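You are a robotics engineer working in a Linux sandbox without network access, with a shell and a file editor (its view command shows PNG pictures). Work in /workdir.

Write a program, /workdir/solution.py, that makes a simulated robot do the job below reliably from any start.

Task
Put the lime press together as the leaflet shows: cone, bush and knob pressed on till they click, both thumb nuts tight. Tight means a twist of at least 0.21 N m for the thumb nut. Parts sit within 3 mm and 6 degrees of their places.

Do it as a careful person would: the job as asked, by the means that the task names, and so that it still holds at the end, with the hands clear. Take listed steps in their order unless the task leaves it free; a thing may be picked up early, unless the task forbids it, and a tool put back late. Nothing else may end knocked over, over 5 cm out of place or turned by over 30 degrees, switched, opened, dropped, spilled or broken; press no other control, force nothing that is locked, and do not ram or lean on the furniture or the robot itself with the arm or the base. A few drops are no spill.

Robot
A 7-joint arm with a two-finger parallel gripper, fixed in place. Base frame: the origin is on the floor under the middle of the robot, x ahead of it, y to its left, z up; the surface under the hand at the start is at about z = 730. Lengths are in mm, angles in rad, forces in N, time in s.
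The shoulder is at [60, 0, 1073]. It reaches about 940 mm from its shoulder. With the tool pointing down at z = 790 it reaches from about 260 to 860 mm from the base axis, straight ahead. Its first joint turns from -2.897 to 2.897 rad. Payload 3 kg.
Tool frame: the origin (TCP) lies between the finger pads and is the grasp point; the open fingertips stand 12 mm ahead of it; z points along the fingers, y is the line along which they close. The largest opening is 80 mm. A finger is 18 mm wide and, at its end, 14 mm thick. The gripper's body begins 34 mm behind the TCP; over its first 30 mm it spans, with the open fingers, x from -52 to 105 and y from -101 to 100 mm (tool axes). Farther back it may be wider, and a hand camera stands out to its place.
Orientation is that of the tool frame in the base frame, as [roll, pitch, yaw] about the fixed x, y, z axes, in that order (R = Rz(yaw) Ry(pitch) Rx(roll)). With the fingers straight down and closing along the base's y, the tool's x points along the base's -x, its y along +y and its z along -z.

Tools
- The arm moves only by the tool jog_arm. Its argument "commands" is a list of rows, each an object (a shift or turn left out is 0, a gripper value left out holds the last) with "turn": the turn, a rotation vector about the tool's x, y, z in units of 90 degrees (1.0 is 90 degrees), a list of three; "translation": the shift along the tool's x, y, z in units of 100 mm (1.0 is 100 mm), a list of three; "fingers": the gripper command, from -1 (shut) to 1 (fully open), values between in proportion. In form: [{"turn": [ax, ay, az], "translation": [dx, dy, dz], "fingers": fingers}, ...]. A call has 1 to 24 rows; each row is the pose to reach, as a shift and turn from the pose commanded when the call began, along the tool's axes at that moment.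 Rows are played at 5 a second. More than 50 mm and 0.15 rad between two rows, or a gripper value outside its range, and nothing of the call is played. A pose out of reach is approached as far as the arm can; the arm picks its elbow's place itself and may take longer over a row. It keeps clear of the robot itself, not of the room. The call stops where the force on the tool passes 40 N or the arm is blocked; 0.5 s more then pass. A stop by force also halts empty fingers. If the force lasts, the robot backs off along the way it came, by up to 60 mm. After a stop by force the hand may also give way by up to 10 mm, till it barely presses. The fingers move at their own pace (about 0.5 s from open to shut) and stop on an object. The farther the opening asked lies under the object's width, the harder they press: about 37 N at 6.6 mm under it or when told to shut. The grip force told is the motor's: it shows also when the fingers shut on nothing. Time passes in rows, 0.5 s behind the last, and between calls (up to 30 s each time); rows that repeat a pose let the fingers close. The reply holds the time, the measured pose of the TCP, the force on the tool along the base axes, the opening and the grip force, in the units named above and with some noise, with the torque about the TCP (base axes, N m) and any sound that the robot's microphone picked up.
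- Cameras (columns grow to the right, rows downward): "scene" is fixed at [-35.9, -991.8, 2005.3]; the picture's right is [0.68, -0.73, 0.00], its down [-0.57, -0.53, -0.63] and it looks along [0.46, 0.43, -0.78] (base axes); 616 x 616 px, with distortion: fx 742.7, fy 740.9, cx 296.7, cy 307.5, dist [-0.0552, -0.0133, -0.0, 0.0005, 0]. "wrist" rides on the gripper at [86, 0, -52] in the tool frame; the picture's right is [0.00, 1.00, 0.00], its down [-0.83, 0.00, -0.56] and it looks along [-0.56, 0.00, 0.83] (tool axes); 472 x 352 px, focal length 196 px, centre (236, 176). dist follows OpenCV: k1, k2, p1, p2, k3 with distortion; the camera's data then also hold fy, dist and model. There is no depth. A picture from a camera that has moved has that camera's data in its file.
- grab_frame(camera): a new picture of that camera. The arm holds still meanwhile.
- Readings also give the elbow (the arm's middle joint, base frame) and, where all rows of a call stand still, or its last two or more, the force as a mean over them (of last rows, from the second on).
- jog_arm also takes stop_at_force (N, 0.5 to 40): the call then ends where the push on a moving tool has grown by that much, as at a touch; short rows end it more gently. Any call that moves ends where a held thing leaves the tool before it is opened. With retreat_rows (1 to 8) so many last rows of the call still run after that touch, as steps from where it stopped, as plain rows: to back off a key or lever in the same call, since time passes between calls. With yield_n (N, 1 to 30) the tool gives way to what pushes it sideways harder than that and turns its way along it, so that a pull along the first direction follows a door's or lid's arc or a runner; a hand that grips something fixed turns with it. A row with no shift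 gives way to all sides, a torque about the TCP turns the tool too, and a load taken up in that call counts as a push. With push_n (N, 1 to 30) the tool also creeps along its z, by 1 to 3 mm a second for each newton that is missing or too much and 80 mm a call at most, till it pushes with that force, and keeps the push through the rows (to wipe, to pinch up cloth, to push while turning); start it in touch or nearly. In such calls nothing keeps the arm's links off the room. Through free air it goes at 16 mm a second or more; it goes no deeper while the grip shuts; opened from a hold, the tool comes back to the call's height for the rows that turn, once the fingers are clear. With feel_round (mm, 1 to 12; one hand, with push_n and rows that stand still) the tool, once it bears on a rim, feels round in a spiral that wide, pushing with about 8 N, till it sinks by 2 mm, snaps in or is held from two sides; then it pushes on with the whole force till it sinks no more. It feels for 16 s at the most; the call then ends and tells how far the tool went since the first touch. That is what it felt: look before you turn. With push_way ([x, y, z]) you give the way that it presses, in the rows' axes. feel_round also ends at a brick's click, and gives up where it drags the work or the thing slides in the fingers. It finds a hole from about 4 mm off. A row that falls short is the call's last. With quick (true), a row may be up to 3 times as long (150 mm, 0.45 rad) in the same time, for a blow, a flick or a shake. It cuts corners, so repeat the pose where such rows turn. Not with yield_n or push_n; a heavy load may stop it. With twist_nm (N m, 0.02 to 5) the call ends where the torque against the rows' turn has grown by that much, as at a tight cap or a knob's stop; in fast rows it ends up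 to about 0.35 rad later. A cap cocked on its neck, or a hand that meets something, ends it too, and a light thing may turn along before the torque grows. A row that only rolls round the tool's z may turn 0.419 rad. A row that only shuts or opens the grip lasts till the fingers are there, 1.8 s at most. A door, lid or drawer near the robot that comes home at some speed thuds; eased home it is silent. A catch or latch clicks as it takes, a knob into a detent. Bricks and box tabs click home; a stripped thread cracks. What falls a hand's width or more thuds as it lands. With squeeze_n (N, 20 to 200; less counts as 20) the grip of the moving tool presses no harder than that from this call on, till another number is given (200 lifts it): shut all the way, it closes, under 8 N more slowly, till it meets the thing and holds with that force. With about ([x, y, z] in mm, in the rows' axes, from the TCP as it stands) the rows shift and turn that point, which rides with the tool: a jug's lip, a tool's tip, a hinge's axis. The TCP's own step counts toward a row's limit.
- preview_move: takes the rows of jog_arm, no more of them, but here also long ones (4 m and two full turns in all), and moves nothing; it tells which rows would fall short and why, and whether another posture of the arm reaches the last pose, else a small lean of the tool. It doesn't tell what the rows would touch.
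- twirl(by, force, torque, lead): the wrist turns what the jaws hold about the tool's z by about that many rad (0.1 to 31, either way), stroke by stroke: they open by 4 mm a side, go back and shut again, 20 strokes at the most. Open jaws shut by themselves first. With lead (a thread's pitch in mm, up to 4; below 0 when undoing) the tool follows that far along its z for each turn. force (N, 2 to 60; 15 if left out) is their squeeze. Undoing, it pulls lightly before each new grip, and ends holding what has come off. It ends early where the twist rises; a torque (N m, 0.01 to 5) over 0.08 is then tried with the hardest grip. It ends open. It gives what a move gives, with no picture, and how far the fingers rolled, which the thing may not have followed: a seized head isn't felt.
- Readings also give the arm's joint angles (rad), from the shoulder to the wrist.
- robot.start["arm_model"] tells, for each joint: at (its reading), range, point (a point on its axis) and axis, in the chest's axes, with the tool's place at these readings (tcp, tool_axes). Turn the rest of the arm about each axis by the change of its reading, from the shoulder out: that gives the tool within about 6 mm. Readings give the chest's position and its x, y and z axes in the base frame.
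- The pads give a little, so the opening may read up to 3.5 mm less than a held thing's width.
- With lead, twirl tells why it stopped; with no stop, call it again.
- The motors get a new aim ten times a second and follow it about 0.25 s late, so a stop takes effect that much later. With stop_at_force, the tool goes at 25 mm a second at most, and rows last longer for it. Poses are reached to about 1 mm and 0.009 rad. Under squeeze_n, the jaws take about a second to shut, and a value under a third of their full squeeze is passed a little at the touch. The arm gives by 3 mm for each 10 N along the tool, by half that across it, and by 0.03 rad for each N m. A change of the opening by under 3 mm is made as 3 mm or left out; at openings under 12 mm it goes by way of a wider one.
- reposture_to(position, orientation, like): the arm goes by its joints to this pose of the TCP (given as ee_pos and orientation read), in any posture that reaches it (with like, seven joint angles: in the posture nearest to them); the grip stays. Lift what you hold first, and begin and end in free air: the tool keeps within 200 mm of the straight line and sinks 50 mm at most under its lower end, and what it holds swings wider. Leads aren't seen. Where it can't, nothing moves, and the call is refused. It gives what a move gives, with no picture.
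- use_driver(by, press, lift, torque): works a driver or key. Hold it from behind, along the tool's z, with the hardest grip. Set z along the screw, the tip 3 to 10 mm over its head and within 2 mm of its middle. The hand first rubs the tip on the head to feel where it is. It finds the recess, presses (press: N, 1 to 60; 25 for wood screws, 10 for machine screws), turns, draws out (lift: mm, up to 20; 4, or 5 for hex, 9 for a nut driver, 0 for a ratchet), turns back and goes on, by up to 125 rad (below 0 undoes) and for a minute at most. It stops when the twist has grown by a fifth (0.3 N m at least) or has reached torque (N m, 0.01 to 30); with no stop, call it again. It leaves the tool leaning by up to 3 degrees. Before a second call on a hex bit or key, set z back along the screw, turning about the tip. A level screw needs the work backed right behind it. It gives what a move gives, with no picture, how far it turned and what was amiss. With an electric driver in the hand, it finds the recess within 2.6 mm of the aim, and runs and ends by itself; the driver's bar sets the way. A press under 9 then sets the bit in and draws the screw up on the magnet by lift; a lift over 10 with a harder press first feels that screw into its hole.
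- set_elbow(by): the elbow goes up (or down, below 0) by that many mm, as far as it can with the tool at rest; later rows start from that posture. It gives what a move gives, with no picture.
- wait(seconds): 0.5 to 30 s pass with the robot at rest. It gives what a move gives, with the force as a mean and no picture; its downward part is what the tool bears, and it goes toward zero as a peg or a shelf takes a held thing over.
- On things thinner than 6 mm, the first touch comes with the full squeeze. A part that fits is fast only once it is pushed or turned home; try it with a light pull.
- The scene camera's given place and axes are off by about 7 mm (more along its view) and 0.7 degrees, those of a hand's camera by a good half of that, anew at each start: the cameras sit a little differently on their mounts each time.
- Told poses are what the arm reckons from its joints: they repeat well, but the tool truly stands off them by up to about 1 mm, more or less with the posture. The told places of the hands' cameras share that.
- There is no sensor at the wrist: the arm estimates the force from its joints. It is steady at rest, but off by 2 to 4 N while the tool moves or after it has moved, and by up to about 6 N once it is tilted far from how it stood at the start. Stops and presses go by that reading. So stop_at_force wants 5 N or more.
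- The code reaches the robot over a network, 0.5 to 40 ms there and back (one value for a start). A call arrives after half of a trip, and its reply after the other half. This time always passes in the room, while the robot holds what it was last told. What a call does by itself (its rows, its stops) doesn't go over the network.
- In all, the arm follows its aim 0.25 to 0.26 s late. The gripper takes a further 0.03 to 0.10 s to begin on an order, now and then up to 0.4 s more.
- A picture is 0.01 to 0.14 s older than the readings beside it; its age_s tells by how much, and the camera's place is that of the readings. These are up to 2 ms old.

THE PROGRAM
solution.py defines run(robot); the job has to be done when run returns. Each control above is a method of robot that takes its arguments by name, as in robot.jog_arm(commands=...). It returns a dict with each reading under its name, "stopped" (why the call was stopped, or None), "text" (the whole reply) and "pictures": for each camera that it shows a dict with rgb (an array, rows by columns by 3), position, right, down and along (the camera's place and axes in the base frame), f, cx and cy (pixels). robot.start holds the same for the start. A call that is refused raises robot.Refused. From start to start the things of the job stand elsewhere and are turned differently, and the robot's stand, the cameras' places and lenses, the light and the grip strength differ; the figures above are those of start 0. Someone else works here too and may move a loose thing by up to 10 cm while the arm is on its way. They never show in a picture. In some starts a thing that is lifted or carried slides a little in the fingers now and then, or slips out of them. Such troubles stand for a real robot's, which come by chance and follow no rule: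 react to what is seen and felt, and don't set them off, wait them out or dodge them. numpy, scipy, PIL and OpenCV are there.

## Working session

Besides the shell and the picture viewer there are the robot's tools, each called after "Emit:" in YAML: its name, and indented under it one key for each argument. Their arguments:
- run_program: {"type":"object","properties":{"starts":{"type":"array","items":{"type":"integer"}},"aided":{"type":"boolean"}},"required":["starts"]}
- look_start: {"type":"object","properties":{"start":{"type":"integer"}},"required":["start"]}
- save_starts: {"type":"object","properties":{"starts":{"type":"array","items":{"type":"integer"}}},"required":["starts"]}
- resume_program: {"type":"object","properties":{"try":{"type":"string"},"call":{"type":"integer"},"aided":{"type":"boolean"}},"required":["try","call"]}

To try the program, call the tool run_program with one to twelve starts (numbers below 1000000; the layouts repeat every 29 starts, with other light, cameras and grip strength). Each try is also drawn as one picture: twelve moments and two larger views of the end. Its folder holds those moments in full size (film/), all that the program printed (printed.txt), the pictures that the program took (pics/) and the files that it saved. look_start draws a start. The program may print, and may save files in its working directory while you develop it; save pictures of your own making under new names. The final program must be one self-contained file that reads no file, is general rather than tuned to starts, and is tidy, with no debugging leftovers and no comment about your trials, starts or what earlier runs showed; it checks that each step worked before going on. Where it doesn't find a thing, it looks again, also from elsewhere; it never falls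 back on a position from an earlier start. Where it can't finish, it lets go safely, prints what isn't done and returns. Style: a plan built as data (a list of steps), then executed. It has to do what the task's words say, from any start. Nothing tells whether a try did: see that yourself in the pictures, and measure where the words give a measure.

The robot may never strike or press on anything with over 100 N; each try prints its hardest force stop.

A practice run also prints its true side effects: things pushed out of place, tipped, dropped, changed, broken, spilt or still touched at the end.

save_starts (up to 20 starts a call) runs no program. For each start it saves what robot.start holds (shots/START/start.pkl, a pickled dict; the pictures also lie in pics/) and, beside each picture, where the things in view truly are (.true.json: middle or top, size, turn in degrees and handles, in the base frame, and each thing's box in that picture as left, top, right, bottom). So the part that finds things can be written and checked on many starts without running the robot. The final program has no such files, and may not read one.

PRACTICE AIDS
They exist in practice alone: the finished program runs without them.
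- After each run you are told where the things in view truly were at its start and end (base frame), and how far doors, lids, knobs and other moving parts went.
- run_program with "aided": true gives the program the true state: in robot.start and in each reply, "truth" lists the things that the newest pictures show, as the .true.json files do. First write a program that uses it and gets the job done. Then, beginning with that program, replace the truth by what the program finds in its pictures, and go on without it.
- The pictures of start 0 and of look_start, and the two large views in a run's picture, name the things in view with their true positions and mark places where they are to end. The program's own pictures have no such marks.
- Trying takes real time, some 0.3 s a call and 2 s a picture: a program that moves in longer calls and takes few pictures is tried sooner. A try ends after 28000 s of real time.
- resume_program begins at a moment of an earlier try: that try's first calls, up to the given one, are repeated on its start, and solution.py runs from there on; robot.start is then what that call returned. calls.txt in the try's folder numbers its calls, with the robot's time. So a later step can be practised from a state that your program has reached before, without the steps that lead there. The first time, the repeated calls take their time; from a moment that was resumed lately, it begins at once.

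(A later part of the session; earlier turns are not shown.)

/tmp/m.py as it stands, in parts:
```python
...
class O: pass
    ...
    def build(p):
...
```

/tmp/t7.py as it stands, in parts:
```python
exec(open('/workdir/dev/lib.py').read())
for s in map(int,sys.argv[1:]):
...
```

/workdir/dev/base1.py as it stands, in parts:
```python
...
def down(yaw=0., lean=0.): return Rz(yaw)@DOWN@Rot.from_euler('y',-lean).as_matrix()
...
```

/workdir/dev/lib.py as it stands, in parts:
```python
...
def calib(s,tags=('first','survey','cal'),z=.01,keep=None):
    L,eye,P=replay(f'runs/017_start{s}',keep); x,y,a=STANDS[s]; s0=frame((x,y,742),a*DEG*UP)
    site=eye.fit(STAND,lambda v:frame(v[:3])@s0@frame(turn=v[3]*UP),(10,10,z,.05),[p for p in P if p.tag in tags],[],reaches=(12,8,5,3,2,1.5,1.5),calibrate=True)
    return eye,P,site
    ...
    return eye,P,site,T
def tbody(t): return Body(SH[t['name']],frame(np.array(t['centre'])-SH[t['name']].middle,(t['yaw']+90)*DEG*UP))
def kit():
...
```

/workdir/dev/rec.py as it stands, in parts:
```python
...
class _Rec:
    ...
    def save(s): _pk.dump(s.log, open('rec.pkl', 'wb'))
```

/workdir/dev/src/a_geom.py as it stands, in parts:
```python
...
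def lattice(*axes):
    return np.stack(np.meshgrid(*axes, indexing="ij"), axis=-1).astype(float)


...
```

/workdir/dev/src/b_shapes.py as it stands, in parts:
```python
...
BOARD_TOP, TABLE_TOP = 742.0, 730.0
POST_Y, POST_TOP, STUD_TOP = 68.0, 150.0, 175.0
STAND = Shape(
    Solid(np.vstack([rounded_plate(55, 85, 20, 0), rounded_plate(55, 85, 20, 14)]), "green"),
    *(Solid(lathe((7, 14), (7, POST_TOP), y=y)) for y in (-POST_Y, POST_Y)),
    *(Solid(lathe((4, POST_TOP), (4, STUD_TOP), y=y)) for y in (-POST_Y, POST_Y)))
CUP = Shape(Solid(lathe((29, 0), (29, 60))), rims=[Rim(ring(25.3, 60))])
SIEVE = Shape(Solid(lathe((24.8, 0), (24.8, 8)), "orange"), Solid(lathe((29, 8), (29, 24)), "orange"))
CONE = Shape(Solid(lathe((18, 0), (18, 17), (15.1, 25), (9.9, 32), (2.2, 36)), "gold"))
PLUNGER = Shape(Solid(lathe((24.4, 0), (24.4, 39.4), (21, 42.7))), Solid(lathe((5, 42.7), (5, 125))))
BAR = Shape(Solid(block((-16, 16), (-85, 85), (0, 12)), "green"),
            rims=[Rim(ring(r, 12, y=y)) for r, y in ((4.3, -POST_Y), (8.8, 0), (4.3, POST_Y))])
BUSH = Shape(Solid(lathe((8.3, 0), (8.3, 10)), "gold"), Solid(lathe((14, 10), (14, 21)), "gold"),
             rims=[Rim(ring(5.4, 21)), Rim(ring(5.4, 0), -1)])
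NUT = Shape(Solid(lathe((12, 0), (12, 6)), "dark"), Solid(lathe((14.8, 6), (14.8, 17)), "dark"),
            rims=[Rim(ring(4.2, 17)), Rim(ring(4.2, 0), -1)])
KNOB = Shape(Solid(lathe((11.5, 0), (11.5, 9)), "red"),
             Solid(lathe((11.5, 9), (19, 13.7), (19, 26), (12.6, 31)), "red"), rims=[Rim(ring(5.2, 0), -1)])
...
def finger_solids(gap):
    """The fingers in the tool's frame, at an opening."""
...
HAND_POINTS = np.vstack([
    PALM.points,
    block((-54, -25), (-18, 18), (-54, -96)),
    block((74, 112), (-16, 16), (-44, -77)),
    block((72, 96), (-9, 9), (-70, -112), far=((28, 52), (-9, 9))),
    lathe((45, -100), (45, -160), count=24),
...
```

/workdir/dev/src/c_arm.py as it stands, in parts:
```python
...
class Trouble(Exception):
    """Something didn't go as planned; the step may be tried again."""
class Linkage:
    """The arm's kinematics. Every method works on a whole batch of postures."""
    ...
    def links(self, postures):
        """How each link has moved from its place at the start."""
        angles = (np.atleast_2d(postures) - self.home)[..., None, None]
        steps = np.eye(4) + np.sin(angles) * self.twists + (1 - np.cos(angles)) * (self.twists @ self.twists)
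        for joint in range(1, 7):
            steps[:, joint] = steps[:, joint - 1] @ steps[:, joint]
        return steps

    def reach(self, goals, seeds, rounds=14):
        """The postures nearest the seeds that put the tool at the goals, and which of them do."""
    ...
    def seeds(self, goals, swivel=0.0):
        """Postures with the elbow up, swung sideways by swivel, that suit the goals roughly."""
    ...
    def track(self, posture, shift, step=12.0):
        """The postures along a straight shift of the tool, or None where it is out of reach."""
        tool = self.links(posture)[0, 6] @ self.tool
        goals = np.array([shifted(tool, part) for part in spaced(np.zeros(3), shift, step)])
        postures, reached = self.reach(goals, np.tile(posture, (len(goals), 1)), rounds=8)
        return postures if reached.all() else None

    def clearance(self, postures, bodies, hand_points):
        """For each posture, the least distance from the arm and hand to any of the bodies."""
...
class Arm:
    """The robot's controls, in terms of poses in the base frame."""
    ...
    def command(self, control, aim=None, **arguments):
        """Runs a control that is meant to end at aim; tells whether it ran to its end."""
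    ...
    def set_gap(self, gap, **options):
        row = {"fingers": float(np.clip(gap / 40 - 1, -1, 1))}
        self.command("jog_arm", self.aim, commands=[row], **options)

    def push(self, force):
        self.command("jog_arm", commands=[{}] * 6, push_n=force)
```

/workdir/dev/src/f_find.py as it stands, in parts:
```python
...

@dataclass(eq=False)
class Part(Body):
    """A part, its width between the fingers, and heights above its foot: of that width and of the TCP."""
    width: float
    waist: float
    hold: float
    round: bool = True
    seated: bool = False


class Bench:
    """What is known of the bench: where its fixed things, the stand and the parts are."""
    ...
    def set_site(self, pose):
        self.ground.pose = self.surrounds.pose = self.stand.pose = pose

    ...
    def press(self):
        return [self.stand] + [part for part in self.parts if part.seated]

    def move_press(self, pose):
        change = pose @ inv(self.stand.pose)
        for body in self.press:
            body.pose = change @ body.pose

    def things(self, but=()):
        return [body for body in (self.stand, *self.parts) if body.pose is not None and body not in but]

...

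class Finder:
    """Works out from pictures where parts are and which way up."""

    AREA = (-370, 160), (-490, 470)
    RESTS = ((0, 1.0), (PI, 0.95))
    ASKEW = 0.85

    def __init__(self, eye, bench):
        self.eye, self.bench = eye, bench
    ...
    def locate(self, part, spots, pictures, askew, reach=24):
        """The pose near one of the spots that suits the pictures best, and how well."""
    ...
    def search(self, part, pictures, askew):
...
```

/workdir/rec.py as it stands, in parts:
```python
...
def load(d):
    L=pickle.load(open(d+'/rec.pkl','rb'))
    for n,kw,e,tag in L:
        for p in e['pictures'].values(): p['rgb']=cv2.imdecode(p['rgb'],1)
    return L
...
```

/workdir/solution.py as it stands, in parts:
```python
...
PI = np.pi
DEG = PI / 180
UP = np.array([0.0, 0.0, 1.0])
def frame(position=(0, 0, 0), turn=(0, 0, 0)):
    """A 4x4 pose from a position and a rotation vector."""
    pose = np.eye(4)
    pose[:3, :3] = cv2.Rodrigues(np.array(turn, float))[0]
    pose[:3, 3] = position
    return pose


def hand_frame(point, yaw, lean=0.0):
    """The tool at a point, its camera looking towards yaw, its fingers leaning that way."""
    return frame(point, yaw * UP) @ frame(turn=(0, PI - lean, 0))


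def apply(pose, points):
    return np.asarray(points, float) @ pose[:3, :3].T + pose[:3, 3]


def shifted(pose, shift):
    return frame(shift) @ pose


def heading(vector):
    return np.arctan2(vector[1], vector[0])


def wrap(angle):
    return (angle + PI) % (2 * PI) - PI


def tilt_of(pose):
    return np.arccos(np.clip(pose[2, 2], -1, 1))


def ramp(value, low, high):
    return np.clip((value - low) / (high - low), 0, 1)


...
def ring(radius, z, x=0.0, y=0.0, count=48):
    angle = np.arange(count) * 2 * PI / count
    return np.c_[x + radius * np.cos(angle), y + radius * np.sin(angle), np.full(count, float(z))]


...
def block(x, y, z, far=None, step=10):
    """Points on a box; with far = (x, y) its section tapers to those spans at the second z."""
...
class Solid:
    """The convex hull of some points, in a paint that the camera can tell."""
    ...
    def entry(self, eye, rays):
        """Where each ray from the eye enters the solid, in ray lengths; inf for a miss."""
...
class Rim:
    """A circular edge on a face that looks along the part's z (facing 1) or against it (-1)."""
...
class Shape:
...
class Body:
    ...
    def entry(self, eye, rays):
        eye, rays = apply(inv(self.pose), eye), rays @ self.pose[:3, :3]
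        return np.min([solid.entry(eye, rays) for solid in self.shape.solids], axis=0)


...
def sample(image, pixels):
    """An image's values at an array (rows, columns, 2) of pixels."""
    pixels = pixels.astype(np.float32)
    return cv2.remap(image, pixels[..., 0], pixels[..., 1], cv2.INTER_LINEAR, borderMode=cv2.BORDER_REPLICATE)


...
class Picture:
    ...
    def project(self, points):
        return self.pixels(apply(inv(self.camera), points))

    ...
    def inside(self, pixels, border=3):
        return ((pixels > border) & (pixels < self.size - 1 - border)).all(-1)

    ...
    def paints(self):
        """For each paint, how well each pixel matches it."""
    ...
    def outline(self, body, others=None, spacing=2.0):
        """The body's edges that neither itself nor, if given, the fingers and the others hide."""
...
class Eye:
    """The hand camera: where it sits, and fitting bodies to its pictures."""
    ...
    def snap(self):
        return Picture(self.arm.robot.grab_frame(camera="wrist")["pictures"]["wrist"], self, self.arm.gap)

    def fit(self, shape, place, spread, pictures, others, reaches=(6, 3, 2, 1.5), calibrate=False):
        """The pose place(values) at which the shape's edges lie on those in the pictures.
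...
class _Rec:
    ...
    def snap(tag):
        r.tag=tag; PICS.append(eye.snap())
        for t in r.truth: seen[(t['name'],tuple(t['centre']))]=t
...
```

```bash
cd /workdir
python3 - <<'EOF'
f='dev/src/b_shapes.py'; s=open(f).read()
s=s.replace('''BAR = Shape(Solid(block((-16, 16), (-85, 85), (0, 12)), "green"),
            rims=[Rim(ring(r, 12, y=y)) for r, y in''','''BAR = Shape(Solid(block((-85, 85), (-16, 16), (0, 12)), "green"),
            rims=[Rim(ring(r, 12, x=x)) for r, x in''')
# move Part and Bench here
g='dev/src/f_find.py'; t=open(g).read()
a=t.index('@dataclass(eq=False)\nclass Part'); b=t.index('class Finder')
s=s.rstrip()+'\n\n\n'+t[a:b]; t=t[:a]+t[b:]
s=s.replace('''    width: float
    waist: float''','''    name: str
    width: float
    waist: float''')
open(f,'w').write(s); open(g,'w').write(t)
f='dev/lib.py'; s=open(f).read()
s=s.replace("(t['yaw']+90)*DEG*UP))","t['yaw']*DEG*UP))")
s=s.replace("site=eye.fit(STAND,lambda v:frame(v[:3])@s0@frame(turn=v[3]*UP),(10,10,z,.05),","site=eye.fit(Body(STAND,s0),(10,10,0,0,0,.05),")
import re
s=re.sub(r"Part\((\w+),None,",r"Part(\1,None,'\1',",s)
open(f,'w').write(s)
EOF
cat > dev/src/d_move.py <<'EOF'
# ---------------------------------------------------------------- moving without touching

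@dataclass
class Approach:
    """A tool pose, the hover pose that leads straight to it, and the arm's posture there."""
    goal: np.ndarray
    hover: np.ndarray
    posture: np.ndarray
    cost: float


class Mover:
    """Chooses and makes moves that keep the arm, the hand and its load clear of known bodies."""

    LEVERS = np.array([800, 800, 500, 550, 250, 250, 130])
    RISES = (0, 35, 80, 140, 220, 300)

    def __init__(self, arm, bench):
        self.arm, self.bench, self.linkage = arm, bench, Linkage(arm.robot.start)
        self.load = self.grip = self.perch = None

    @property
    def ground(self):
        return [] if self.bench.site is None else [self.bench.ground]

    def obstacles(self, but=()):
        return [] if self.bench.site is None else [self.bench.surrounds, *self.bench.things((self.load, *but))]

    def hand_points(self, gap, laden=True):
        points = [HAND_POINTS] + [solid.points for solid in finger_solids(gap)]
        if laden and self.load:
            points.append(apply(self.grip, self.load.shape.points))
        return np.vstack(points)

    def choose(self, goals, costs, gap, retreats=(0, 0, 0), close=(), least=3.0):
        """The cheapest of the goals that can be approached, or None.

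        Each retreat leads from a goal to its hover pose. The hand may come very near the ground
        and the close bodies, and its load may touch them.
        """
        goals, now = np.array(goals), self.arm.posture
        retreats = np.broadcast_to(retreats, (len(goals), 3))
        hand, laden = self.hand_points(gap, laden=False), self.hand_points(gap)
        distant = self.obstacles(but=close)

        def penalty(postures):
            room, near, above = (self.linkage.clearance(postures, *pair)
                                 for pair in ((distant, laden), (close, hand), (self.ground, hand)))
            fits = (room >= least) & (np.minimum(near, above) >= 0.8)
            return np.where(fits, 1.2 * ramp(room, 18, 3) ** 2 + 0.5 * ramp(near, 12, 1) ** 2, np.inf)

        options = []
        for swivel in (0, -0.45, 0.45, -0.9, 0.9):
            postures, reached = self.linkage.reach(goals, self.linkage.seeds(goals, swivel))
            totals = np.add(costs, 0.3 * abs(swivel) + 0.03 * norm(postures - now, axis=1))
            options += [(totals[i], i, postures[i]) for i in np.flatnonzero(reached)]
        options.sort(key=lambda option: option[0])
        best = Approach(None, None, None, np.inf)
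        for first in range(0, len(options), 24):
            batch = options[first:first + 24]
            if batch[0][0] >= best.cost - 0.05:
                break
            for (cost, i, posture), at_goal in zip(batch, penalty([option[2] for option in batch])):
                path = self.linkage.track(posture, retreats[i]) if cost + at_goal < best.cost else None
                total = np.inf if path is None else cost + penalty(path).max()
                if total < best.cost:
                    best = Approach(goals[i], shifted(goals[i], retreats[i]), path[-1], total)
        return best if best.goal is not None else None

    def route(self, posture):
        """How far to rise before and sink after a swing to the posture, and where that ends; or None."""
        points, bodies = self.hand_points(self.arm.gap), self.ground + self.obstacles()

        def room(postures):
            return self.linkage.clearance(postures, bodies, points)

        def risen(start):
            ends = {}
            for rise in self.RISES:
                path = self.linkage.track(start, rise * UP)
                if path is None or room(path).min() < min(3, room(start)[0] - 1.5):
                    break
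                ends[rise] = path[-1]
            return ends

        ups, downs = risen(self.arm.posture), risen(posture)
        for margin in (16, 9, 4):
            for rise, sink in sorted(product(ups, downs), key=sum):
                count = int(np.abs(ups[rise] - downs[sink]) @ self.LEVERS / margin) + 2
                if room(np.linspace(ups[rise], downs[sink], count)).min() >= margin:
                    return rise, sink, downs[sink]
        return None

    def travel(self, approach):
        """Goes to the approach's hover pose, by way of the perch if there is no nearer way."""
        route = self.route(approach.posture)
        if route is None and self.perch not in (None, approach):
            self.travel(self.perch)
            route = self.route(approach.posture)
        if route is None:
            raise Trouble("there is no free way for the arm")
        rise, sink, posture = route
        if rise:
            self.slide(shifted(self.arm.aim, rise * UP))
        self.swing(shifted(approach.hover, sink * UP), posture)
        if sink:
            self.slide(approach.hover)

    def swing(self, goal, posture):
        """Swings the joints to the posture, in two halves where the tool's way is much curved."""
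        halfway = (self.arm.posture + posture) / 2
        middle = self.linkage.links(halfway)[0, 6] @ self.linkage.tool
        if norm((middle - (self.arm.pose + goal) / 2)[:3, 3]) > 120:
            self.swing(middle, halfway)
        self.check(self.arm.swing(goal, posture))

    def slide(self, goal, step=30.0):
        self.check(self.arm.slide(goal, step))

    def feel(self, goal, force=8.0):
        """Moves gently towards the goal; tells whether it got there without a touch."""
        if self.arm.slide(goal, 4.0, stop_at_force=force):
            return True
        self.check_load()
        return False

    def check(self, finished):
        self.check_load()
        if not finished:
            raise Trouble(f"a move ended early: {self.arm.state['stopped']}")

    def check_load(self):
        if self.load and self.arm.gap < 4:
            lost, self.load = self.load, None
            lost.pose = None
            raise Trouble(f"the {lost.name} slipped out of the fingers")


EOF
sed -i 's/^@dataclass\nclass Approach/XX/' dev/src/d_move.py
python3 - <<'EOF'
f='/workdir/dev/src/d_move.py'; s=open(f).read(); s=s.replace('@dataclass\nclass Approach','@dataclass(eq=False)\nclass Approach'); open(f,'w').write(s)
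f='/workdir/dev/src/c_arm.py'; s=open(f).read()
s=s.replace('''    def push(self, force):
        self.command("jog_arm", commands=[{}] * 6, push_n=force)
''','''    def push_down(self, force):
        self.command("jog_arm", commands=[{}] * 8, push_n=force, push_way=(-self.pose[2, :3]).tolist())
''')
open(f,'w').write(s)
EOF
cat > dev/src/g_scout.py <<'EOF'
# ---------------------------------------------------------------- looking about

class Scout:
    """Takes the hand camera to where it can see, and keeps the model of the bench true."""

    FOUND = 0.3

    def __init__(self, mover):
        self.mover, self.arm, self.bench = mover, mover.arm, mover.bench
        self.eye = Eye(self.arm)
        self.finder = Finder(self.eye, self.bench)
        self.surveys = 0

    def look_from(self, *poses):
        """Pictures from those of the tool poses that can be reached."""
        pictures = []
        for pose in poses:
            approach = self.mover.choose([pose], 0, self.arm.gap, least=10)
            if approach:
                self.mover.travel(approach)
                pictures.append(self.eye.snap())
        return pictures

    def look_at(self, body, count=2):
        """Close pictures of a body from different sides."""
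        distance, points = 170 + 1.2 * body.shape.radius, apply(body.pose, body.shape.points[::7])
        blinds = self.mover.obstacles(but=[body])
        goals, costs, yaws = [], [], []
        for yaw, lean, scale in product(np.arange(12) * PI / 6, (0, 15 * DEG), (1, 1.3, 1.7)):
            camera = hand_frame((0, 0, 0), yaw, lean) @ self.eye.mount
            spot = body.middle - scale * distance * camera[:3, 2]
            hidden = np.mean(np.min([blind.entry(spot, points - spot) for blind in blinds], axis=0) < 1)
            goals.append(hand_frame(spot - camera[:3, 3], yaw, lean))
            costs.append(scale + lean + 3 * hidden)
            yaws.append(yaw)
        pictures = []
        for _ in range(count):
            approach = self.mover.choose(goals, costs, self.arm.gap, least=16)
            if approach is None:
                raise Trouble("there is no place to look from")
            self.mover.travel(approach)
            pictures.append(self.eye.snap())
            costs = costs + 2 * np.exp(-(wrap(np.array(yaws) - heading(-approach.goal[:3, 0])) / 0.9) ** 2)
        return pictures

    def find_bench(self):
        """Finds the stand from high up, and with it the bench that it stands on."""
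        scene, shoulder = self.arm.robot.start["pictures"]["scene"], self.mover.linkage.shoulder
        eye, along = np.array(scene["position"]), np.array(scene["along"])
        ahead = heading(eye + along * (BOARD_TOP - eye[2]) / along[2] - shoulder)
        self.mover.slide(shifted(self.arm.aim, (1100 - self.arm.aim[2, 3]) * UP))
        for radius, turn in product((380, 470), (0, 0.5, -0.5, 1.0, -1.0)):
            pose = frame(shoulder, (ahead + turn) * UP) @ hand_frame((radius, 0, 100), 0)
            self.mover.perch = self.mover.choose([pose], 0, self.arm.gap)
            pictures = self.look_from(pose)
            likeness, pose = self.finder.stand(pictures, BOARD_TOP)
            if likeness > 0.22:
                self.bench.set_site(pose)
                return pictures
        raise Trouble("the stand can't be found")

    def survey(self):
        """Pictures of the whole bench, from other places each time."""
        back, side, yaw = ((-170, 260, 0), (-110, 200, 0.5), (-230, 230, -0.5))[self.surveys % 3]
        self.surveys += 1
        return self.look_from(*(self.bench.site @ hand_frame((back, y, 350), yaw * np.sign(y - 1), -12 * DEG)
                                for y in (-side, 0, side)))

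    def begin(self):
        """Finds the stand, calibrates the camera on it, and finds the parts."""
        wide = self.find_bench() + self.survey()
        site = self.bench.site
        wide += self.look_from(*(site @ hand_frame((0, 0, 290), yaw) for yaw in np.arange(-1, 3) * PI / 2))
        near = self.look_from(*(site @ hand_frame((0, side * POST_Y, 205), yaw)
                                for side, yaw in ((1, PI / 2), (1, 0), (-1, 0), (-1, -PI / 2))))
        self.bench.set_site(self.eye.fit(self.bench.stand, (10, 10, 0, 0, 0, 0.05), wide + near, [],
                                         reaches=(12, 8, 5, 3, 2, 1.5, 1.5), calibrate=True))
        self.find_lost(wide)

    def find_lost(self, pictures):
        """Looks in the pictures for every loose part whose place isn't known."""
        lost = [part for part in self.bench.parts if part.pose is None]
        for askew in (False, True):
            for part in sorted(lost, key=lambda part: (part.shape.paint in ("steel", "dark"), -part.shape.radius)):
                if part.pose is None:
                    likeness, pose = self.finder.search(part, pictures, askew)
                    note('find', part.name, round(likeness, 2), askew)
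                    part.pose = pose if likeness > self.FOUND else None

    def review(self, pictures, but):
        """Finds anew the loose parts that should be in the last picture but aren't."""
        picture = pictures[-1]
        for part in self.bench.things(but=[but, *self.bench.press]):
            others = self.bench.things(but=[part])
            shown = len(picture.outline(part, others).points)
            if picture.inside(picture.project(part.middle), 30) and shown > 0.6 * len(picture.outline(part).points):
                likeness, _ = self.finder.recheck(part, [picture])
                note('review', part.name, round(likeness, 2)) if likeness < 0.35 else None
                if likeness < 0.12:
                    part.pose = None

    def inspect(self, part):
        """Finds out from close by just how a loose part lies."""
        for _ in range(5):
            if part.pose is None:
                self.find_lost(self.survey())
                continue
            aimed, pictures = part.middle, self.look_at(part)
            likeness, pose = self.finder.locate(part, [aimed], pictures, askew=True)
            note('inspect', part.name, round(likeness, 2), part if pose is None else Body(part.shape, pose))
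            part.pose = pose if likeness > self.FOUND else None
            self.review(pictures, but=part)
            if any(other.pose is None for other in self.bench.parts):
                self.find_lost(pictures)
            if part.pose is not None and norm(part.middle - aimed) < 25:
                return
        raise Trouble(f"the {part.name} can't be found")

    def track_press(self, pictures):
        """Measures where the stand is now."""
        stand = self.bench.stand
        others = self.bench.things(but=[stand])
        pose = self.eye.fit(stand, (3, 3, 0, 0, 0, 0.03), pictures, others, reaches=(8, 4, 2.5, 1.5))
        likeness = self.eye.likeness(Body(STAND, pose), pictures, others)
        note('track', round(likeness, 2), (inv(stand.pose) @ pose)[:2, 3], round(heading((inv(stand.pose) @ pose)[:3, 0]) / DEG, 2))
        if likeness < 0.2:
            raise Trouble("the stand isn't where it was")
        self.bench.move_press(pose)


EOF
cat >> dev/src/f_find.py <<'EOF'
EOF
python3 - <<'EOF'
f='/workdir/dev/src/f_find.py'; s=open(f).read().rstrip()
s+='''

    def recheck(self, part, pictures):
        """The part's pose if it has shifted a little at most, and how well that suits the pictures."""
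        others = self.bench.things(but=[part])
        tilted = 0.1 < tilt_of(part.pose) < PI - 0.1
        spread = (1, 1, 1, 0, 0, 0) if tilted else (3, 3, 0, 0, 0, 0 if part.round else 0.03)
        pose = self.eye.fit(part, spread, pictures, others, (6, 3, 2, 1.5))
        return self.eye.likeness(Body(part.shape, pose), pictures, others), pose

    def stand(self, pictures, level):
        """The stand's pose, facing away from the robot, and how well it suits the pictures."""
        best = (0.0, None)
        grid = lattice(*[np.arange(-1100, 1100, 4)] * 2, [level + 12])[:, :, 0]
        for picture in pictures:
            pixels = picture.project(grid)
            green = np.uint8((sample(picture.paints["green"], pixels) > 0.5) & picture.inside(pixels))
            labels, count = ndimage.label(cv2.morphologyEx(green, cv2.MORPH_CLOSE, np.ones((5, 5), np.uint8)))
            for label in range(1, count + 1):
                points = grid[labels == label][:, :2].astype(np.float32)
                if len(points) < 250:
                    continue
                middle, (width, length), angle = cv2.minAreaRect(points)
                yaw = angle * DEG + PI / 2 * (width > length)
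                yaw += PI * (np.cos(yaw - heading(middle)) < 0)
                pose = self.eye.fit(Body(STAND, frame((*middle, level), yaw * UP)), (15, 15, 0, 0, 0, 0.1),
                                    [picture], [], (6, 3, 2, 1.5))
                likeness = self.eye.likeness(Body(STAND, pose), [picture], [])
                best = max(best, (likeness, pose), key=lambda option: option[0])
        return best


'''
open(f,'w').write(s)
EOF
cat > dev/src/h_work.py <<'EOF'
# ---------------------------------------------------------------- handling parts

@dataclass(frozen=True)
class Step:
    """One picture of the leaflet. Heights are those of the part's foot above the stand's."""
    part: str
    seat: float
    onto: str
    entry: float
    y: float = 0.0
    drop: float = 0.0
    finish: str = "lay"


class Hands:
    """Picks parts up and sets them down."""

    LEANS = -55 * DEG, 28 * DEG
    STRAIGHT = 3 * DEG

    def __init__(self, scout):
        self.scout, self.mover, self.arm = scout, scout.mover, scout.arm
        self.bench, self.eye = scout.bench, scout.eye

    @staticmethod
    def opening(part):
        return min(80, max(part.width + 16, 34))

    def grasps(self, part):
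        """Tool poses that grip the part, and their costs: least where it needs no second grip."""
        axis, flat = part.pose[:3, 2], abs(part.pose[2, 2]) > np.cos(8 * DEG)
        if part.round and flat:
            yaws = np.arange(24) * PI / 12
        else:
            yaws = heading(axis if part.round else part.pose[:3, 0]) + np.array([0, PI])
        goals, costs = [], []
        for yaw in yaws:
            straight = -np.arctan2(axis[:2] @ (np.cos(yaw), np.sin(yaw)), axis[2])
            for lean in (straight, *np.arange(-70, 50, 7) * DEG):
                skew = wrap(lean - straight)
                if abs(lean) > 71 * DEG:
                    continue
                hand = hand_frame((0, 0, 0), yaw, lean)
                if abs(skew) < 30 * DEG:
                    point = apply(part.pose, part.hold * UP)
                else:
                    point = apply(part.pose, part.waist * UP) - 4 * hand[:3, 2]
                left = abs(skew - np.clip(skew, *self.LEANS))
                for rise in (0, 2, 4, 7):
                    goals.append(shifted(hand, point + rise * UP))
                    costs.append(2 * (abs(skew) > self.STRAIGHT) + 0.5 * abs(skew) + 6 * left + 0.15 * rise)
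        return goals, costs

    def pick(self, part):
        self.scout.inspect(part)
        goals, costs = self.grasps(part)
        retreats = [-(30 + part.shape.radius) * goal[:3, 2] + 15 * UP for goal in goals]
        near = [part] + [body for body in self.bench.press if body.distance(part.middle[None])[0] < 30]
        approach = self.mover.choose(goals, costs, self.opening(part), retreats, close=near)
        if approach is None:
            raise Trouble(f"the {part.name} can't be reached")
        self.arm.set_gap(self.opening(part))
        self.mover.travel(approach)
        likeness, pose = self.scout.finder.recheck(part, [self.eye.snap()])
        shift = Body(part.shape, pose).middle - part.middle
        note('hover', round(likeness, 2), shift, 'cost', round(approach.cost, 2), 'lean', round((PI - tilt_of(approach.goal)) / DEG))
        if likeness < 0.22 or norm(shift) > 5:
            raise Trouble(f"the {part.name} isn't where it was")
        part.pose, goal = pose, shifted(approach.goal, shift)
        self.mover.slide(shifted(approach.hover, shift))
        if not self.mover.feel(goal, 10):
            raise Trouble(f"the fingers met something on the way to the {part.name}")
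        self.arm.set_gap(0)
        note('gap', self.arm.gap)
        if not part.width - 7 < self.arm.gap < part.width + 4:
            self.arm.set_gap(self.opening(part))
            raise Trouble(f"the fingers missed the {part.name}")
        self.hold(part)
        self.mover.slide(shifted(self.arm.aim, 25 * UP))

    def hold(self, part):
        """Takes the part as the load: centred and squared between the pads."""
        grip = inv(self.arm.pose) @ part.pose
        tilt = np.arctan2(grip[0, 2], grip[2, 2])
        middle = apply(grip, part.shape.middle) * (1, 0, 1)
        self.mover.load = part
        self.mover.grip = frame(middle, (0, tilt, 0)) @ frame(-part.shape.middle)
        self.check_grip(self.eye.snap())

    @property
    def skew(self):
        """How far the load is turned in the fingers from hanging straight."""
        return PI - tilt_of(self.mover.grip)

    def check_grip(self, picture):
        """Measures where the load sits in the fingers."""
        part, grip = self.mover.load, self.mover.grip
        part.pose = picture.hand @ grip
        still = self.eye.fit(part, (1.5, 0.3, 0, 0, 0, 0), [picture], [])
        slid = self.eye.fit(part, (4, 0.3, 4, 0, 0.2, 0), [picture], [], reaches=(12, 8, 5, 3, 2, 1.5))
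        scores = [self.eye.likeness(Body(part.shape, pose), [picture], []) for pose in (still, slid)]
        note('grip', np.round(scores, 2), *(np.r_[(inv(picture.hand) @ p)[:3, 3], wrap(np.arctan2(*(inv(picture.hand) @ p)[[0, 2], 2]) - PI) / DEG] for p in (part.pose, still, slid)))
        part.pose = slid if scores[1] > 1.25 * scores[0] else still
        self.mover.grip = inv(picture.hand) @ part.pose

    def release(self):
        part = self.mover.load
        part.pose, self.mover.load = self.arm.pose @ self.mover.grip, None
        self.arm.set_gap(min(80, part.width + 12))

    def stage(self):
        """Sets the load down on a free spot, as near to upright as the wrist can turn it."""
        part, grip, site = self.mover.load, self.mover.grip, self.bench.site
        self.check_grip(self.eye.snap())
        grip = self.mover.grip
        spots = apply(site, lattice(np.arange(-150, -20, 30), np.arange(-330, 331, 30), [10])).reshape(-1, 3)
        room = np.min([body.distance(spots, 200) for body in self.mover.obstacles()], axis=0) - part.shape.radius
        prices = 2 * ramp(room, 130, 20) + norm(spots - self.arm.pose[:3, 3], axis=1) / 600
        prices += 3 * ramp(norm(spots[:, :2], axis=1), 700, 800) + 10 * (room < 20)
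        straight = np.arctan2(grip[0, 2], -grip[2, 2])
        rests = ((0, 0), (PI / 2, 4), (-PI / 2, 4), (PI, 8)) if part.round else ((0, 0),)
        goals, costs = [], []
        for i, yaw, (rest, price), miss in product(np.argsort(prices)[:8], np.arange(8) * PI / 4, rests,
                                                   np.arange(-20, 21, 4) * DEG):
            lean = wrap(straight + rest + miss)
            if abs(lean) < 75 * DEG:
                hand = hand_frame((0, 0, 0), yaw, lean)
                points = apply(hand @ grip, part.shape.points)
                foot = (*apply(hand @ grip, part.shape.middle)[:2], points[:, 2].min())
                goals.append(shifted(hand, (*spots[i, :2], BOARD_TOP + 0.5) - np.array(foot)))
                costs.append(prices[i] + price + 9 * abs(miss))
        approach = self.mover.choose(goals, costs, min(80, part.width + 12), 25 * UP) if goals else None
        if approach is None:
            raise Trouble(f"there is no place to set the {part.name} down")
        note('stage', approach.goal[:3, 3], 'cost', round(approach.cost, 2), 'tilt', round(tilt_of(approach.goal @ grip) / DEG))
        self.mover.travel(approach)
        self.mover.feel(approach.goal, 6)
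        self.release()
        self.mover.slide(shifted(self.arm.aim, -(25 + part.shape.radius) * approach.goal[:3, 2] + 10 * UP))

    def fetch(self, part):
        """Gets the part to hang straight in the fingers, setting it down in between if need be."""
        for _ in range(5):
            self.pick(part)
            if self.skew < 2 * self.STRAIGHT:
                return
            self.stage()
        raise Trouble(f"the {part.name} can't be turned upright")


# ---------------------------------------------------------------- putting parts together

class Fitter:
    """Carries out the steps of the leaflet."""

    NUDGES = ((0, 0), (0, 0), (1, 0), (-1, 0), (0, 1), (0, -1), (1.2, 1.2), (-1.2, -1.2), (1.2, -1.2), (-1.2, 1.2))
    TWIST, PITCH = 0.4, 1.25

    def __init__(self, hands):
        self.hands, self.scout, self.mover = hands, hands.scout, hands.mover
        self.arm, self.bench, self.eye = hands.arm, hands.bench, hands.eye

    def place(self, step, height, spin=0.0):
        """The pose of the step's part over its seat."""
        return self.bench.stand.pose @ frame((0, step.y, height), spin * UP)

    def height(self):
        """How high the load's foot is above the stand's."""
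        return (self.arm.pose @ self.mover.grip)[2, 3] - BOARD_TOP

    def mate(self, step, height):
        """How far the axis of what the part goes onto lies from the seat's, at a height."""
        for body in self.bench.press[1:]:
            if body.name == step.onto:
                along = (BOARD_TOP + height - body.pose[2, 3]) / body.pose[2, 2]
                return apply(body.pose, along * UP) - self.place(step, height)[:3, 3]
        return np.zeros(3)

    def line_up(self, step):
        """Brings the load over its seat; tells its spin there."""
        part, grip = self.mover.load, self.mover.grip
        spins = np.arange(24) * PI / 12 if part.round else (PI / 2, -PI / 2)
        lowest = step.seat + step.drop
        goals = [self.place(step, lowest, spin) @ inv(grip) for spin in spins]
        rise = max(step.entry + 22, 130) - lowest
        approach = self.mover.choose(goals, 0, min(80, part.width + 12), rise * UP, close=self.bench.press)
        if approach is None:
            raise Trouble(f"the {part.name} can't be seated with this grip")
        self.mover.travel(approach)
        spin = heading((inv(self.bench.stand.pose) @ approach.goal @ grip)[:3, 0])
        note('line up', round(spin / DEG), 'cost', round(approach.cost, 2))
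        return spin

    def measure(self):
        picture = self.eye.snap()
        self.hands.check_grip(picture)
        self.scout.track_press([picture])

    def insert(self, step):
        """Lowers the load to its seat, lifting it clear and aiming anew wherever it is held up."""
        spin = self.line_up(step)

        def hand(height, shift):
            return shifted(self.place(step, height, spin), shift) @ inv(self.mover.grip)

        if self.height() > step.entry + 30:
            self.measure()
            self.mover.slide(hand(step.entry + 22, (0, 0, 0)))
        for nudge in self.NUDGES:
            self.measure()
            nudge = self.arm.pose[:3, :2] @ nudge * (1, 1, 0)
            lowest, aside = step.seat + step.drop, self.mate(step, step.entry) + nudge
            self.mover.slide(hand(step.entry + 6, aside))
            if self.mover.feel(hand(max(step.entry - 8, lowest), aside)) and step.entry - 8 > lowest:
                self.mover.feel(hand(lowest, nudge))
            note('insert', aside[:2], 'short by', round(self.height() - lowest, 1), self.arm.state['contact_force'])
            if self.height() < lowest + 2.5:
                return
            self.mover.slide(shifted(self.arm.aim, (step.entry + 22 - self.height()) * UP))
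        raise Trouble(f"the {step.part} doesn't go into its place")

    def lay(self, step, part):
        self.hands.release()
        part.pose = self.place(step, step.seat, heading((inv(self.bench.stand.pose) @ part.pose)[:3, 0]))
        self.mover.slide(shifted(self.arm.aim, 45 * UP))

    def push_home(self):
        """Presses harder and harder till there is a click; tells whether there was."""
        for force in (14, 20, 25, 30, 30):
            if "snap" in self.arm.sounds or "click" in self.arm.sounds:
                return True
            self.arm.push_down(force)
            note('push', force, self.arm.pose[2, 3], self.arm.state['contact_force'], self.arm.sounds)
        return "snap" in self.arm.sounds or "click" in self.arm.sounds

    def press_held(self, step, part):
        clicked = self.push_home()
        self.lay(step, part)
        if not clicked:
            self.press_top(step, part)

    def press_loose(self, step, part):
        self.lay(step, part)
        self.press_top(step, part)

    def press_top(self, step, part):
        """Presses on the part with the fingertips, either side of the rod where that stands out."""
        top = step.seat + part.shape.points[:, 2].max()
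        self.arm.set_gap(15 if top < step.entry else 0)
        yaw = heading(-self.arm.pose[:3, 0])
        touch = hand_frame(self.place(step, top + 12)[:3, 3] + self.mate(step, step.seat), yaw)
        self.mover.slide(shifted(touch, 10 * UP))
        self.mover.feel(touch, 6)
        clicked = self.push_home()
        self.mover.slide(shifted(self.arm.aim, 45 * UP))
        if not clicked:
            raise Trouble(f"the {part.name} didn't click")

    def tighten(self, step, part):
        self.mover.load = None
        for _ in range(8):
            self.arm.command("twirl", by=12, force=15, torque=self.TWIST, lead=self.PITCH)
            note('twirl', self.arm.pose[:3, 3], self.arm.state['stopped'], self.arm.state.get('fingers rolled'))
            if "torque" in (self.arm.state["stopped"] or ""):
                break
        else:
            raise Trouble(f"the {part.name} doesn't get tight")
        part.pose = self.place(step, step.seat)
        self.mover.slide(shifted(self.arm.aim, 45 * UP))

    def confirm(self, step, part):
        """Checks by sight that the part sits in its place."""
        pictures = self.scout.look_at(part)
        part.seated = True
        self.scout.track_press(pictures)
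        part.seated = False
        others = self.bench.things(but=[part])
        pose = self.eye.fit(part, (2, 2, 2, 0.04, 0.04, 0 if part.round else 0.02), pictures, others, (6, 4, 2.5, 1.5))
        likeness = self.eye.likeness(Body(part.shape, pose), pictures, others)
        offset = Body(part.shape, pose).middle - apply(self.place(step, step.seat), part.shape.middle)
        note('confirm', part.name, round(likeness, 2), offset, round(tilt_of(pose) / DEG, 1), Body(part.shape, pose))
        part.pose = pose
        if likeness < 0.25 or norm(offset) > 3 or tilt_of(pose) > 6 * DEG:
            raise Trouble(f"the {part.name} doesn't sit in its place")
        part.seated = True

    def do(self, step):
        loose = [part for part in self.bench.parts if part.name == step.part and not part.seated]
        part = min(loose, key=lambda part: np.inf if part.pose is None else
                   norm(part.middle - self.place(step, 0)[:3, 3]))
        self.hands.fetch(part)
        self.arm.sounds = ""
        self.insert(step)
        getattr(self, step.finish)(step, part)
        self.confirm(step, part)

    def recover(self):
        """Gets the hand empty and clear after trouble."""
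        if self.mover.load:
            self.hands.stage()
        else:
            self.mover.slide(shifted(self.arm.aim, -40 * self.arm.aim[:3, 2]))


EOF
cat > dev/src/i_plan.py <<'EOF'
# ---------------------------------------------------------------- the plan

KIT = (
    dict(name="cup", shape=CUP, width=58, waist=40, hold=50),
    dict(name="sieve", shape=SIEVE, width=58, waist=16, hold=23),
    dict(name="cone", shape=CONE, width=36, waist=11, hold=20),
    dict(name="plunger", shape=PLUNGER, width=10, waist=90, hold=108),
    dict(name="cross bar", shape=BAR, width=32, waist=8, hold=16.5, round=False),
    dict(name="bush", shape=BUSH, width=28, waist=15.5, hold=23),
    dict(name="thumb nut", shape=NUT, width=29.6, waist=11.5, hold=15),
    dict(name="thumb nut", shape=NUT, width=29.6, waist=11.5, hold=15),
    dict(name="knob", shape=KNOB, width=38, waist=20, hold=23),
)

PLAN = (
    Step("cup", seat=14, onto="stand", entry=22),
    Step("sieve", seat=66, onto="cup", entry=74),
    Step("cone", seat=80, onto="sieve", entry=90, drop=4, finish="press_loose"),
    Step("plunger", seat=80, onto="cone", entry=116),
    Step("cross bar", seat=150, onto="stand", entry=205, drop=7),
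    Step("bush", seat=152, onto="plunger", entry=205, drop=1, finish="press_held"),
    Step("thumb nut", seat=162, onto="stand", entry=175, y=-POST_Y, drop=7, finish="tighten"),
    Step("thumb nut", seat=162, onto="stand", entry=175, y=POST_Y, drop=7, finish="tighten"),
    Step("knob", seat=190, onto="plunger", entry=205, drop=1, finish="press_held"),
)

TRIES = 6


def attempt(action, recover):
    """Runs an action till it works, recovering after each trouble; tells whether it worked."""
    for _ in range(TRIES):
        try:
            action()
            return True
        except Trouble as trouble:
            print(f"Trouble: {trouble}")
        try:
            recover()
        except Trouble as trouble:
            print(f"Trouble while recovering: {trouble}")
    return False


def run(robot):
    mover = Mover(Arm(robot), Bench([Part(pose=None, **entry) for entry in KIT]))
    scout = Scout(mover)
    fitter = Fitter(Hands(scout))
    steps = list(PLAN)
    if attempt(scout.begin, fitter.recover):
        while steps and attempt(lambda: fitter.do(steps[0]), fitter.recover):
            steps.pop(0)
    if mover.perch:
        attempt(lambda: mover.travel(mover.perch), fitter.recover)
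    print("Not done: " + ", ".join(step.part for step in steps) if steps else "The lime press is put together.")
EOF
cat > dev/dbg.py <<'EOF'

_R = None; _NOTES = []
_NAMES = {id(CUP):'steel juice cup',id(SIEVE):'pip sieve',id(CONE):'ribbed cone',id(PLUNGER):'plunger',id(BAR):'cross bar',id(BUSH):'guide bush',id(NUT):'thumb nut',id(KNOB):'push knob'}
def _fmt(a):
    if isinstance(a, Body):
        if a.pose is None: return 'None'
        s = f'{a.middle.round(1)} t{tilt_of(a.pose)/DEG:.0f}'
        T = [t for t in _R.truth or [] if t['name'] == _NAMES.get(id(a.shape))]
        if T:
            t = min(T, key=lambda t: norm(t['centre'] - a.middle)); s += f' (true {t["centre"]} t{t["tilt"]})'
        return s
    if isinstance(a, np.ndarray): return str(a.round(2))
    return str(a)
def note(*a): _NOTES.append(f'[{len(_R.log)-1}] ' + ' '.join(_fmt(x) for x in a))
_print = print
def print(*a):
    _NOTES.append(f'[{len(_R.log)-1}] ## ' + ' '.join(map(str, a)))
    if 'heard' not in str(a[0]): _print(_NOTES[-1][:200])
_run = run
def run(robot):
    global _R
    _R = _Rec(robot); t0 = _tm.process_time()
    try: _run(_R)
    except Exception: _NOTES.append(_tb.format_exc()); raise
    finally:
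        _R.save(); _NOTES.append(f'cpu {_tm.process_time()-t0:.0f} pics {_R.npic} calls {len(_R.log)}'); open('notes.txt', 'w').write('\n'.join(_NOTES) + '\n')
EOF
cat > build.sh <<'EOF'
#!/bin/sh
# ./build.sh [extra files]: development build;  ./build.sh final: tidy build
cd /workdir
if [ "$1" = final ]; then cat dev/src/*.py | grep -v '^ *note(' > solution.py
else cat dev/src/*.py dev/rec.py dev/dbg.py "$@" > solution.py; fi
python3 -c "import ast;ast.parse(open('solution.py').read())" && wc -l solution.py
EOF
chmod +x build.sh; ./build.sh
```

```text
1471 solution.py
```

Emit:
run_program:
  starts: [13]
  aided: true

```text
start 13: the program ran to its end; ended at 368 s after 249 calls; force stops 0; side effects: none; picture: runs/018_start13/film.png
truly, at the start (base frame, mm): steel juice cup middle [698.0, 226.0, 772.0], turned 148.0 degrees; pip sieve middle [488.0, 30.0, 754.0], turned -144.0 degrees; plunger middle [682.0, 360.0, 804.0], turned 157.0 degrees; cross bar middle [723.0, -197.0, 748.0], turned -32.0 degrees; ribbed cone middle [615.0, 254.0, 760.0], turned -25.0 degrees; guide bush middle [544.0, -124.0, 752.0], turned 105.0 degrees; thumb nut middle [620.0, 119.0, 750.0], turned -54.0 degrees; thumb nut middle [704.0, -348.0, 750.0], turned -168.0 degrees; push knob middle [567.0, -315.0, 757.0], turned -115.0 degrees; press stand middle [682.0, 0.0, 829.0], turned -90.0 degrees; white board middle [662.0, 0.0, 742.0], turned -90.0 degrees
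truly, at the end (base frame, mm): steel juice cup middle [683.0, 0.0, 786.0], turned 147.0 degrees; pip sieve middle [558.0, 245.0, 754.0], turned -49.0 degrees; plunger middle [682.0, 360.0, 804.0], turned 157.0 degrees; cross bar middle [723.0, -197.0, 748.0], turned -32.0 degrees; ribbed cone middle [558.0, 245.0, 774.0], turned 33.0 degrees; guide bush middle [544.0, -124.0, 752.0], turned 105.0 degrees; thumb nut middle [620.0, 119.0, 750.0], turned -54.0 degrees; thumb nut middle [704.0, -348.0, 750.0], turned -168.0 degrees; push knob middle [567.0, -315.0, 757.0], turned -115.0 degrees
[112] ##   [112] STOPPED reposture_to: the held thing left the tool; the commanded pose is now the measured one F=[17.2, -24.7, 19.1] p=[658.2, 119.9, 940.5]
[112] ## Trouble: the cone slipped out of the fingers
[131] ## Trouble: the cone can't be seated with this grip
[168] ## Trouble: the cone doesn't sit in its place
[199] ## Trouble: the cone didn't click
[233] ## Trouble: the fingers met something on the way to the cone
[246] ## Trouble: the fingers met something on the way to the cone
[249] ## Not done: cone, plunger, cross bar, bush, thumb nut, thumb nut, knob
```

```bash
cd /workdir && head -70 runs/018_start13/notes.txt; tail -1 runs/018_start13/notes.txt; python3 rec.py runs/018_start13 0.7 5 85:140
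```

```text
[25] find cross bar 0.69 False
[25] find sieve 0.62 False
[25] find cone 0.85 False
[25] find knob 0.77 False
[25] find bush 0.69 False
[25] find plunger 0.69 False
[25] find cup 0.61 False
[25] find thumb nut 0.71 False
[25] find thumb nut 0.64 False
[29] inspect cup 0.63 [697.3 226.1 772. ] t0 (true [698.0, 226.0, 772.0] t0)
[32] hover 0.53 [-0.45 -0.36  0.  ] cost 0.08 lean 0
[35] gap 56.8
[36] grip [0.58 0.47] [ 0.    0.   49.81 -0.  ] [-0.46  0.5  49.81 -0.  ] [-1.71  0.5  49.3  -2.19]
[39] line up 45 cost 0.02
[40] grip [0.61 0.59] [-0.46  0.5  49.81 -0.  ] [-0.56  0.5  49.81 -0.  ] [-0.24  0.5  49.81  0.37]
[40] track 0.83 [ 0.2  -0.09] 0.01
[42] grip [0.58 0.58] [-0.56  0.5  49.81 -0.  ] [-0.49  0.47 49.81 -0.  ] [-0.12  0.48 49.78  0.43]
[42] track 0.79 [-0.02  0.03] -0.23
[44] insert [0. 0.] short by 0.5 [0.3, 1.3, 3.2]
[53] track 0.62 [-0.36  0.22] 0.14
[53] confirm cup 0.66 [ 0.4  -0.38  0.3 ] 0.5 [681.6  -0.1 786.3] t1 (true [682.0, 0.0, 786.0] t0)
[57] inspect sieve 0.83 [487.1  30.1 754.5] t0 (true [488.0, 30.0, 754.0] t0)
[60] hover 0.8 [0.38 0.31 0.  ] cost 0.08 lean 0
[63] gap 56.4
[64] grip [0.51 0.72] [ 0.16  0.   22.72  0.11] [-0.12  0.42 22.72  0.11] [ 0.73  0.47 21.78  0.44]
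[68] line up 45 cost 0.19
[69] grip [0.71 0.71] [ 0.73  0.47 21.78  0.44] [ 0.61  0.62 21.78  0.44] [ 0.34  0.63 22.02  0.24]
[69] track 0.78 [ 0.33 -0.05] -0.01
[71] grip [0.7 0.7] [ 0.61  0.62 21.78  0.44] [ 0.71  0.56 21.78  0.44] [ 0.5   0.59 21.96  0.16]
[71] track 0.79 [-0.12  0.02] -0.13
[73] insert [ 0.18 -0.52] short by 1.4 [-0.3, 1.7, 4.6]
[80] track 0.56 [ 0.06 -0.31] 0.05
[80] confirm sieve 0.81 [ 0.31  0.25 -0.25] 0.7 [681.8   0.2 819.8] t1 (true [683.0, 0.0, 820.0] t0)
[85] inspect cone 0.85 [614.5 254.6 759.7] t0 (true [615.0, 254.0, 760.0] t0)
[88] hover 0.74 [-0.17 -0.26  0.  ] cost 0.08 lean 0
[91] gap 34.7
[92] grip [0.34 0.55] [-0.28  0.   20.07 -0.06] [-0.93  0.18 20.07 -0.06] [ 1.99  0.45 18.57  6.29]
[94] grip [0.67 0.72] [ 1.99  0.45 18.57  6.29] [ 1.48  0.45 18.62  6.29] [ 0.29  0.44 18.74  2.36]
[94] stage [531.96 270.66 764.77] cost 0.29 tilt 13
[102] inspect cone 0.84 [535.5 270.3 760. ] t0 (true [536.0, 270.0, 760.0] t0)
[105] hover 0.81 [0.29 0.21 0.  ] cost 0.08 lean 0
[108] gap 34.0
[109] grip [0.65 0.69] [ 0.07  0.   19.97 -0.  ] [-0.39  0.42 19.97 -0.  ] [ 0.67  0.33 19.45  2.6 ]
[112] ##   [112] STOPPED reposture_to: the held thing left the tool; the commanded pose is now the measured one F=[17.2, -24.7, 19.1] p=[658.2, 119.9, 940.5]
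[112] ## Trouble: the cone slipped out of the fingers
[119] find cone 0.88 False
[123] inspect cone 0.84 [585.9 226.2 759.5] t0 (true [587.0, 226.0, 760.0] t0)
[126] hover 0.77 [-0.3   0.13  0.  ] cost 0.08 lean 0
[129] gap 35.0
[130] grip [0.47 0.72] [-0.08 -0.   20.43  0.23] [-0.37  0.37 20.44  0.23] [ 2.14  0.5  19.16  5.86]
[131] ## Trouble: the cone can't be seated with this grip
[132] grip [0.73 0.73] [ 2.14  0.5  19.16  5.86] [ 2.22  0.57 19.15  5.86] [ 2.06  0.57 19.12  5.13]
[132] stage [531.05 270.78 764.99] cost 0.27 tilt 12
[140] inspect cone 0.82 [534.1 271.8 760. ] t0 (true [534.0, 271.0, 760.0] t0)
[143] hover 0.82 [ 0.   -0.52  0.  ] cost 0.08 lean 0
[146] gap 34.7
[147] grip [0.66 0.73] [ 0.2   0.   20.14 -0.  ] [-1.01  0.34 20.14 -0.  ] [ 0.3   0.3  19.72  3.84]
[151] line up 30 cost 0.42
[152] grip [0.67 0.7 ] [-1.01  0.34 20.14 -0.  ] [-0.4   0.49 20.14 -0.  ] [ 0.5   0.44 20.15  3.89]
[152] track 0.69 [0.14 0.03] 0.5
[154] grip [0.63 0.75] [-0.4   0.49 20.14 -0.  ] [-0.32  0.47 20.14 -0.  ] [ 1.09  0.38 20.35  6.55]
[154] track 0.65 [ 0.1  -0.01] -0.19
[156] insert [0.15 0.22] short by 0.2 [-0.3, 0.9, 3.3]
[162] push 14 871.1 [0.4, -0.1, 13.0]             
[163] ##   [163] heard snap in jog_arm
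[163] push 20 870.0 [-3.3, -1.0, 20.5]              snap
[168] track 0.68 [-0.06  0.02] -0.09
[168] confirm cone 0.72 [-0.04 -0.42  3.31] 1.6 [681.6  -0.4 843.3] t2 (true [682.0, 0.0, 840.0] t0)
[168] ## Trouble: the cone doesn't sit in its place
[173] inspect cone 0.63 [681.7  -0.7 844. ] t3 (true [682.0, 0.0, 840.0] t0)
cpu 80 pics 72 calls 250
```

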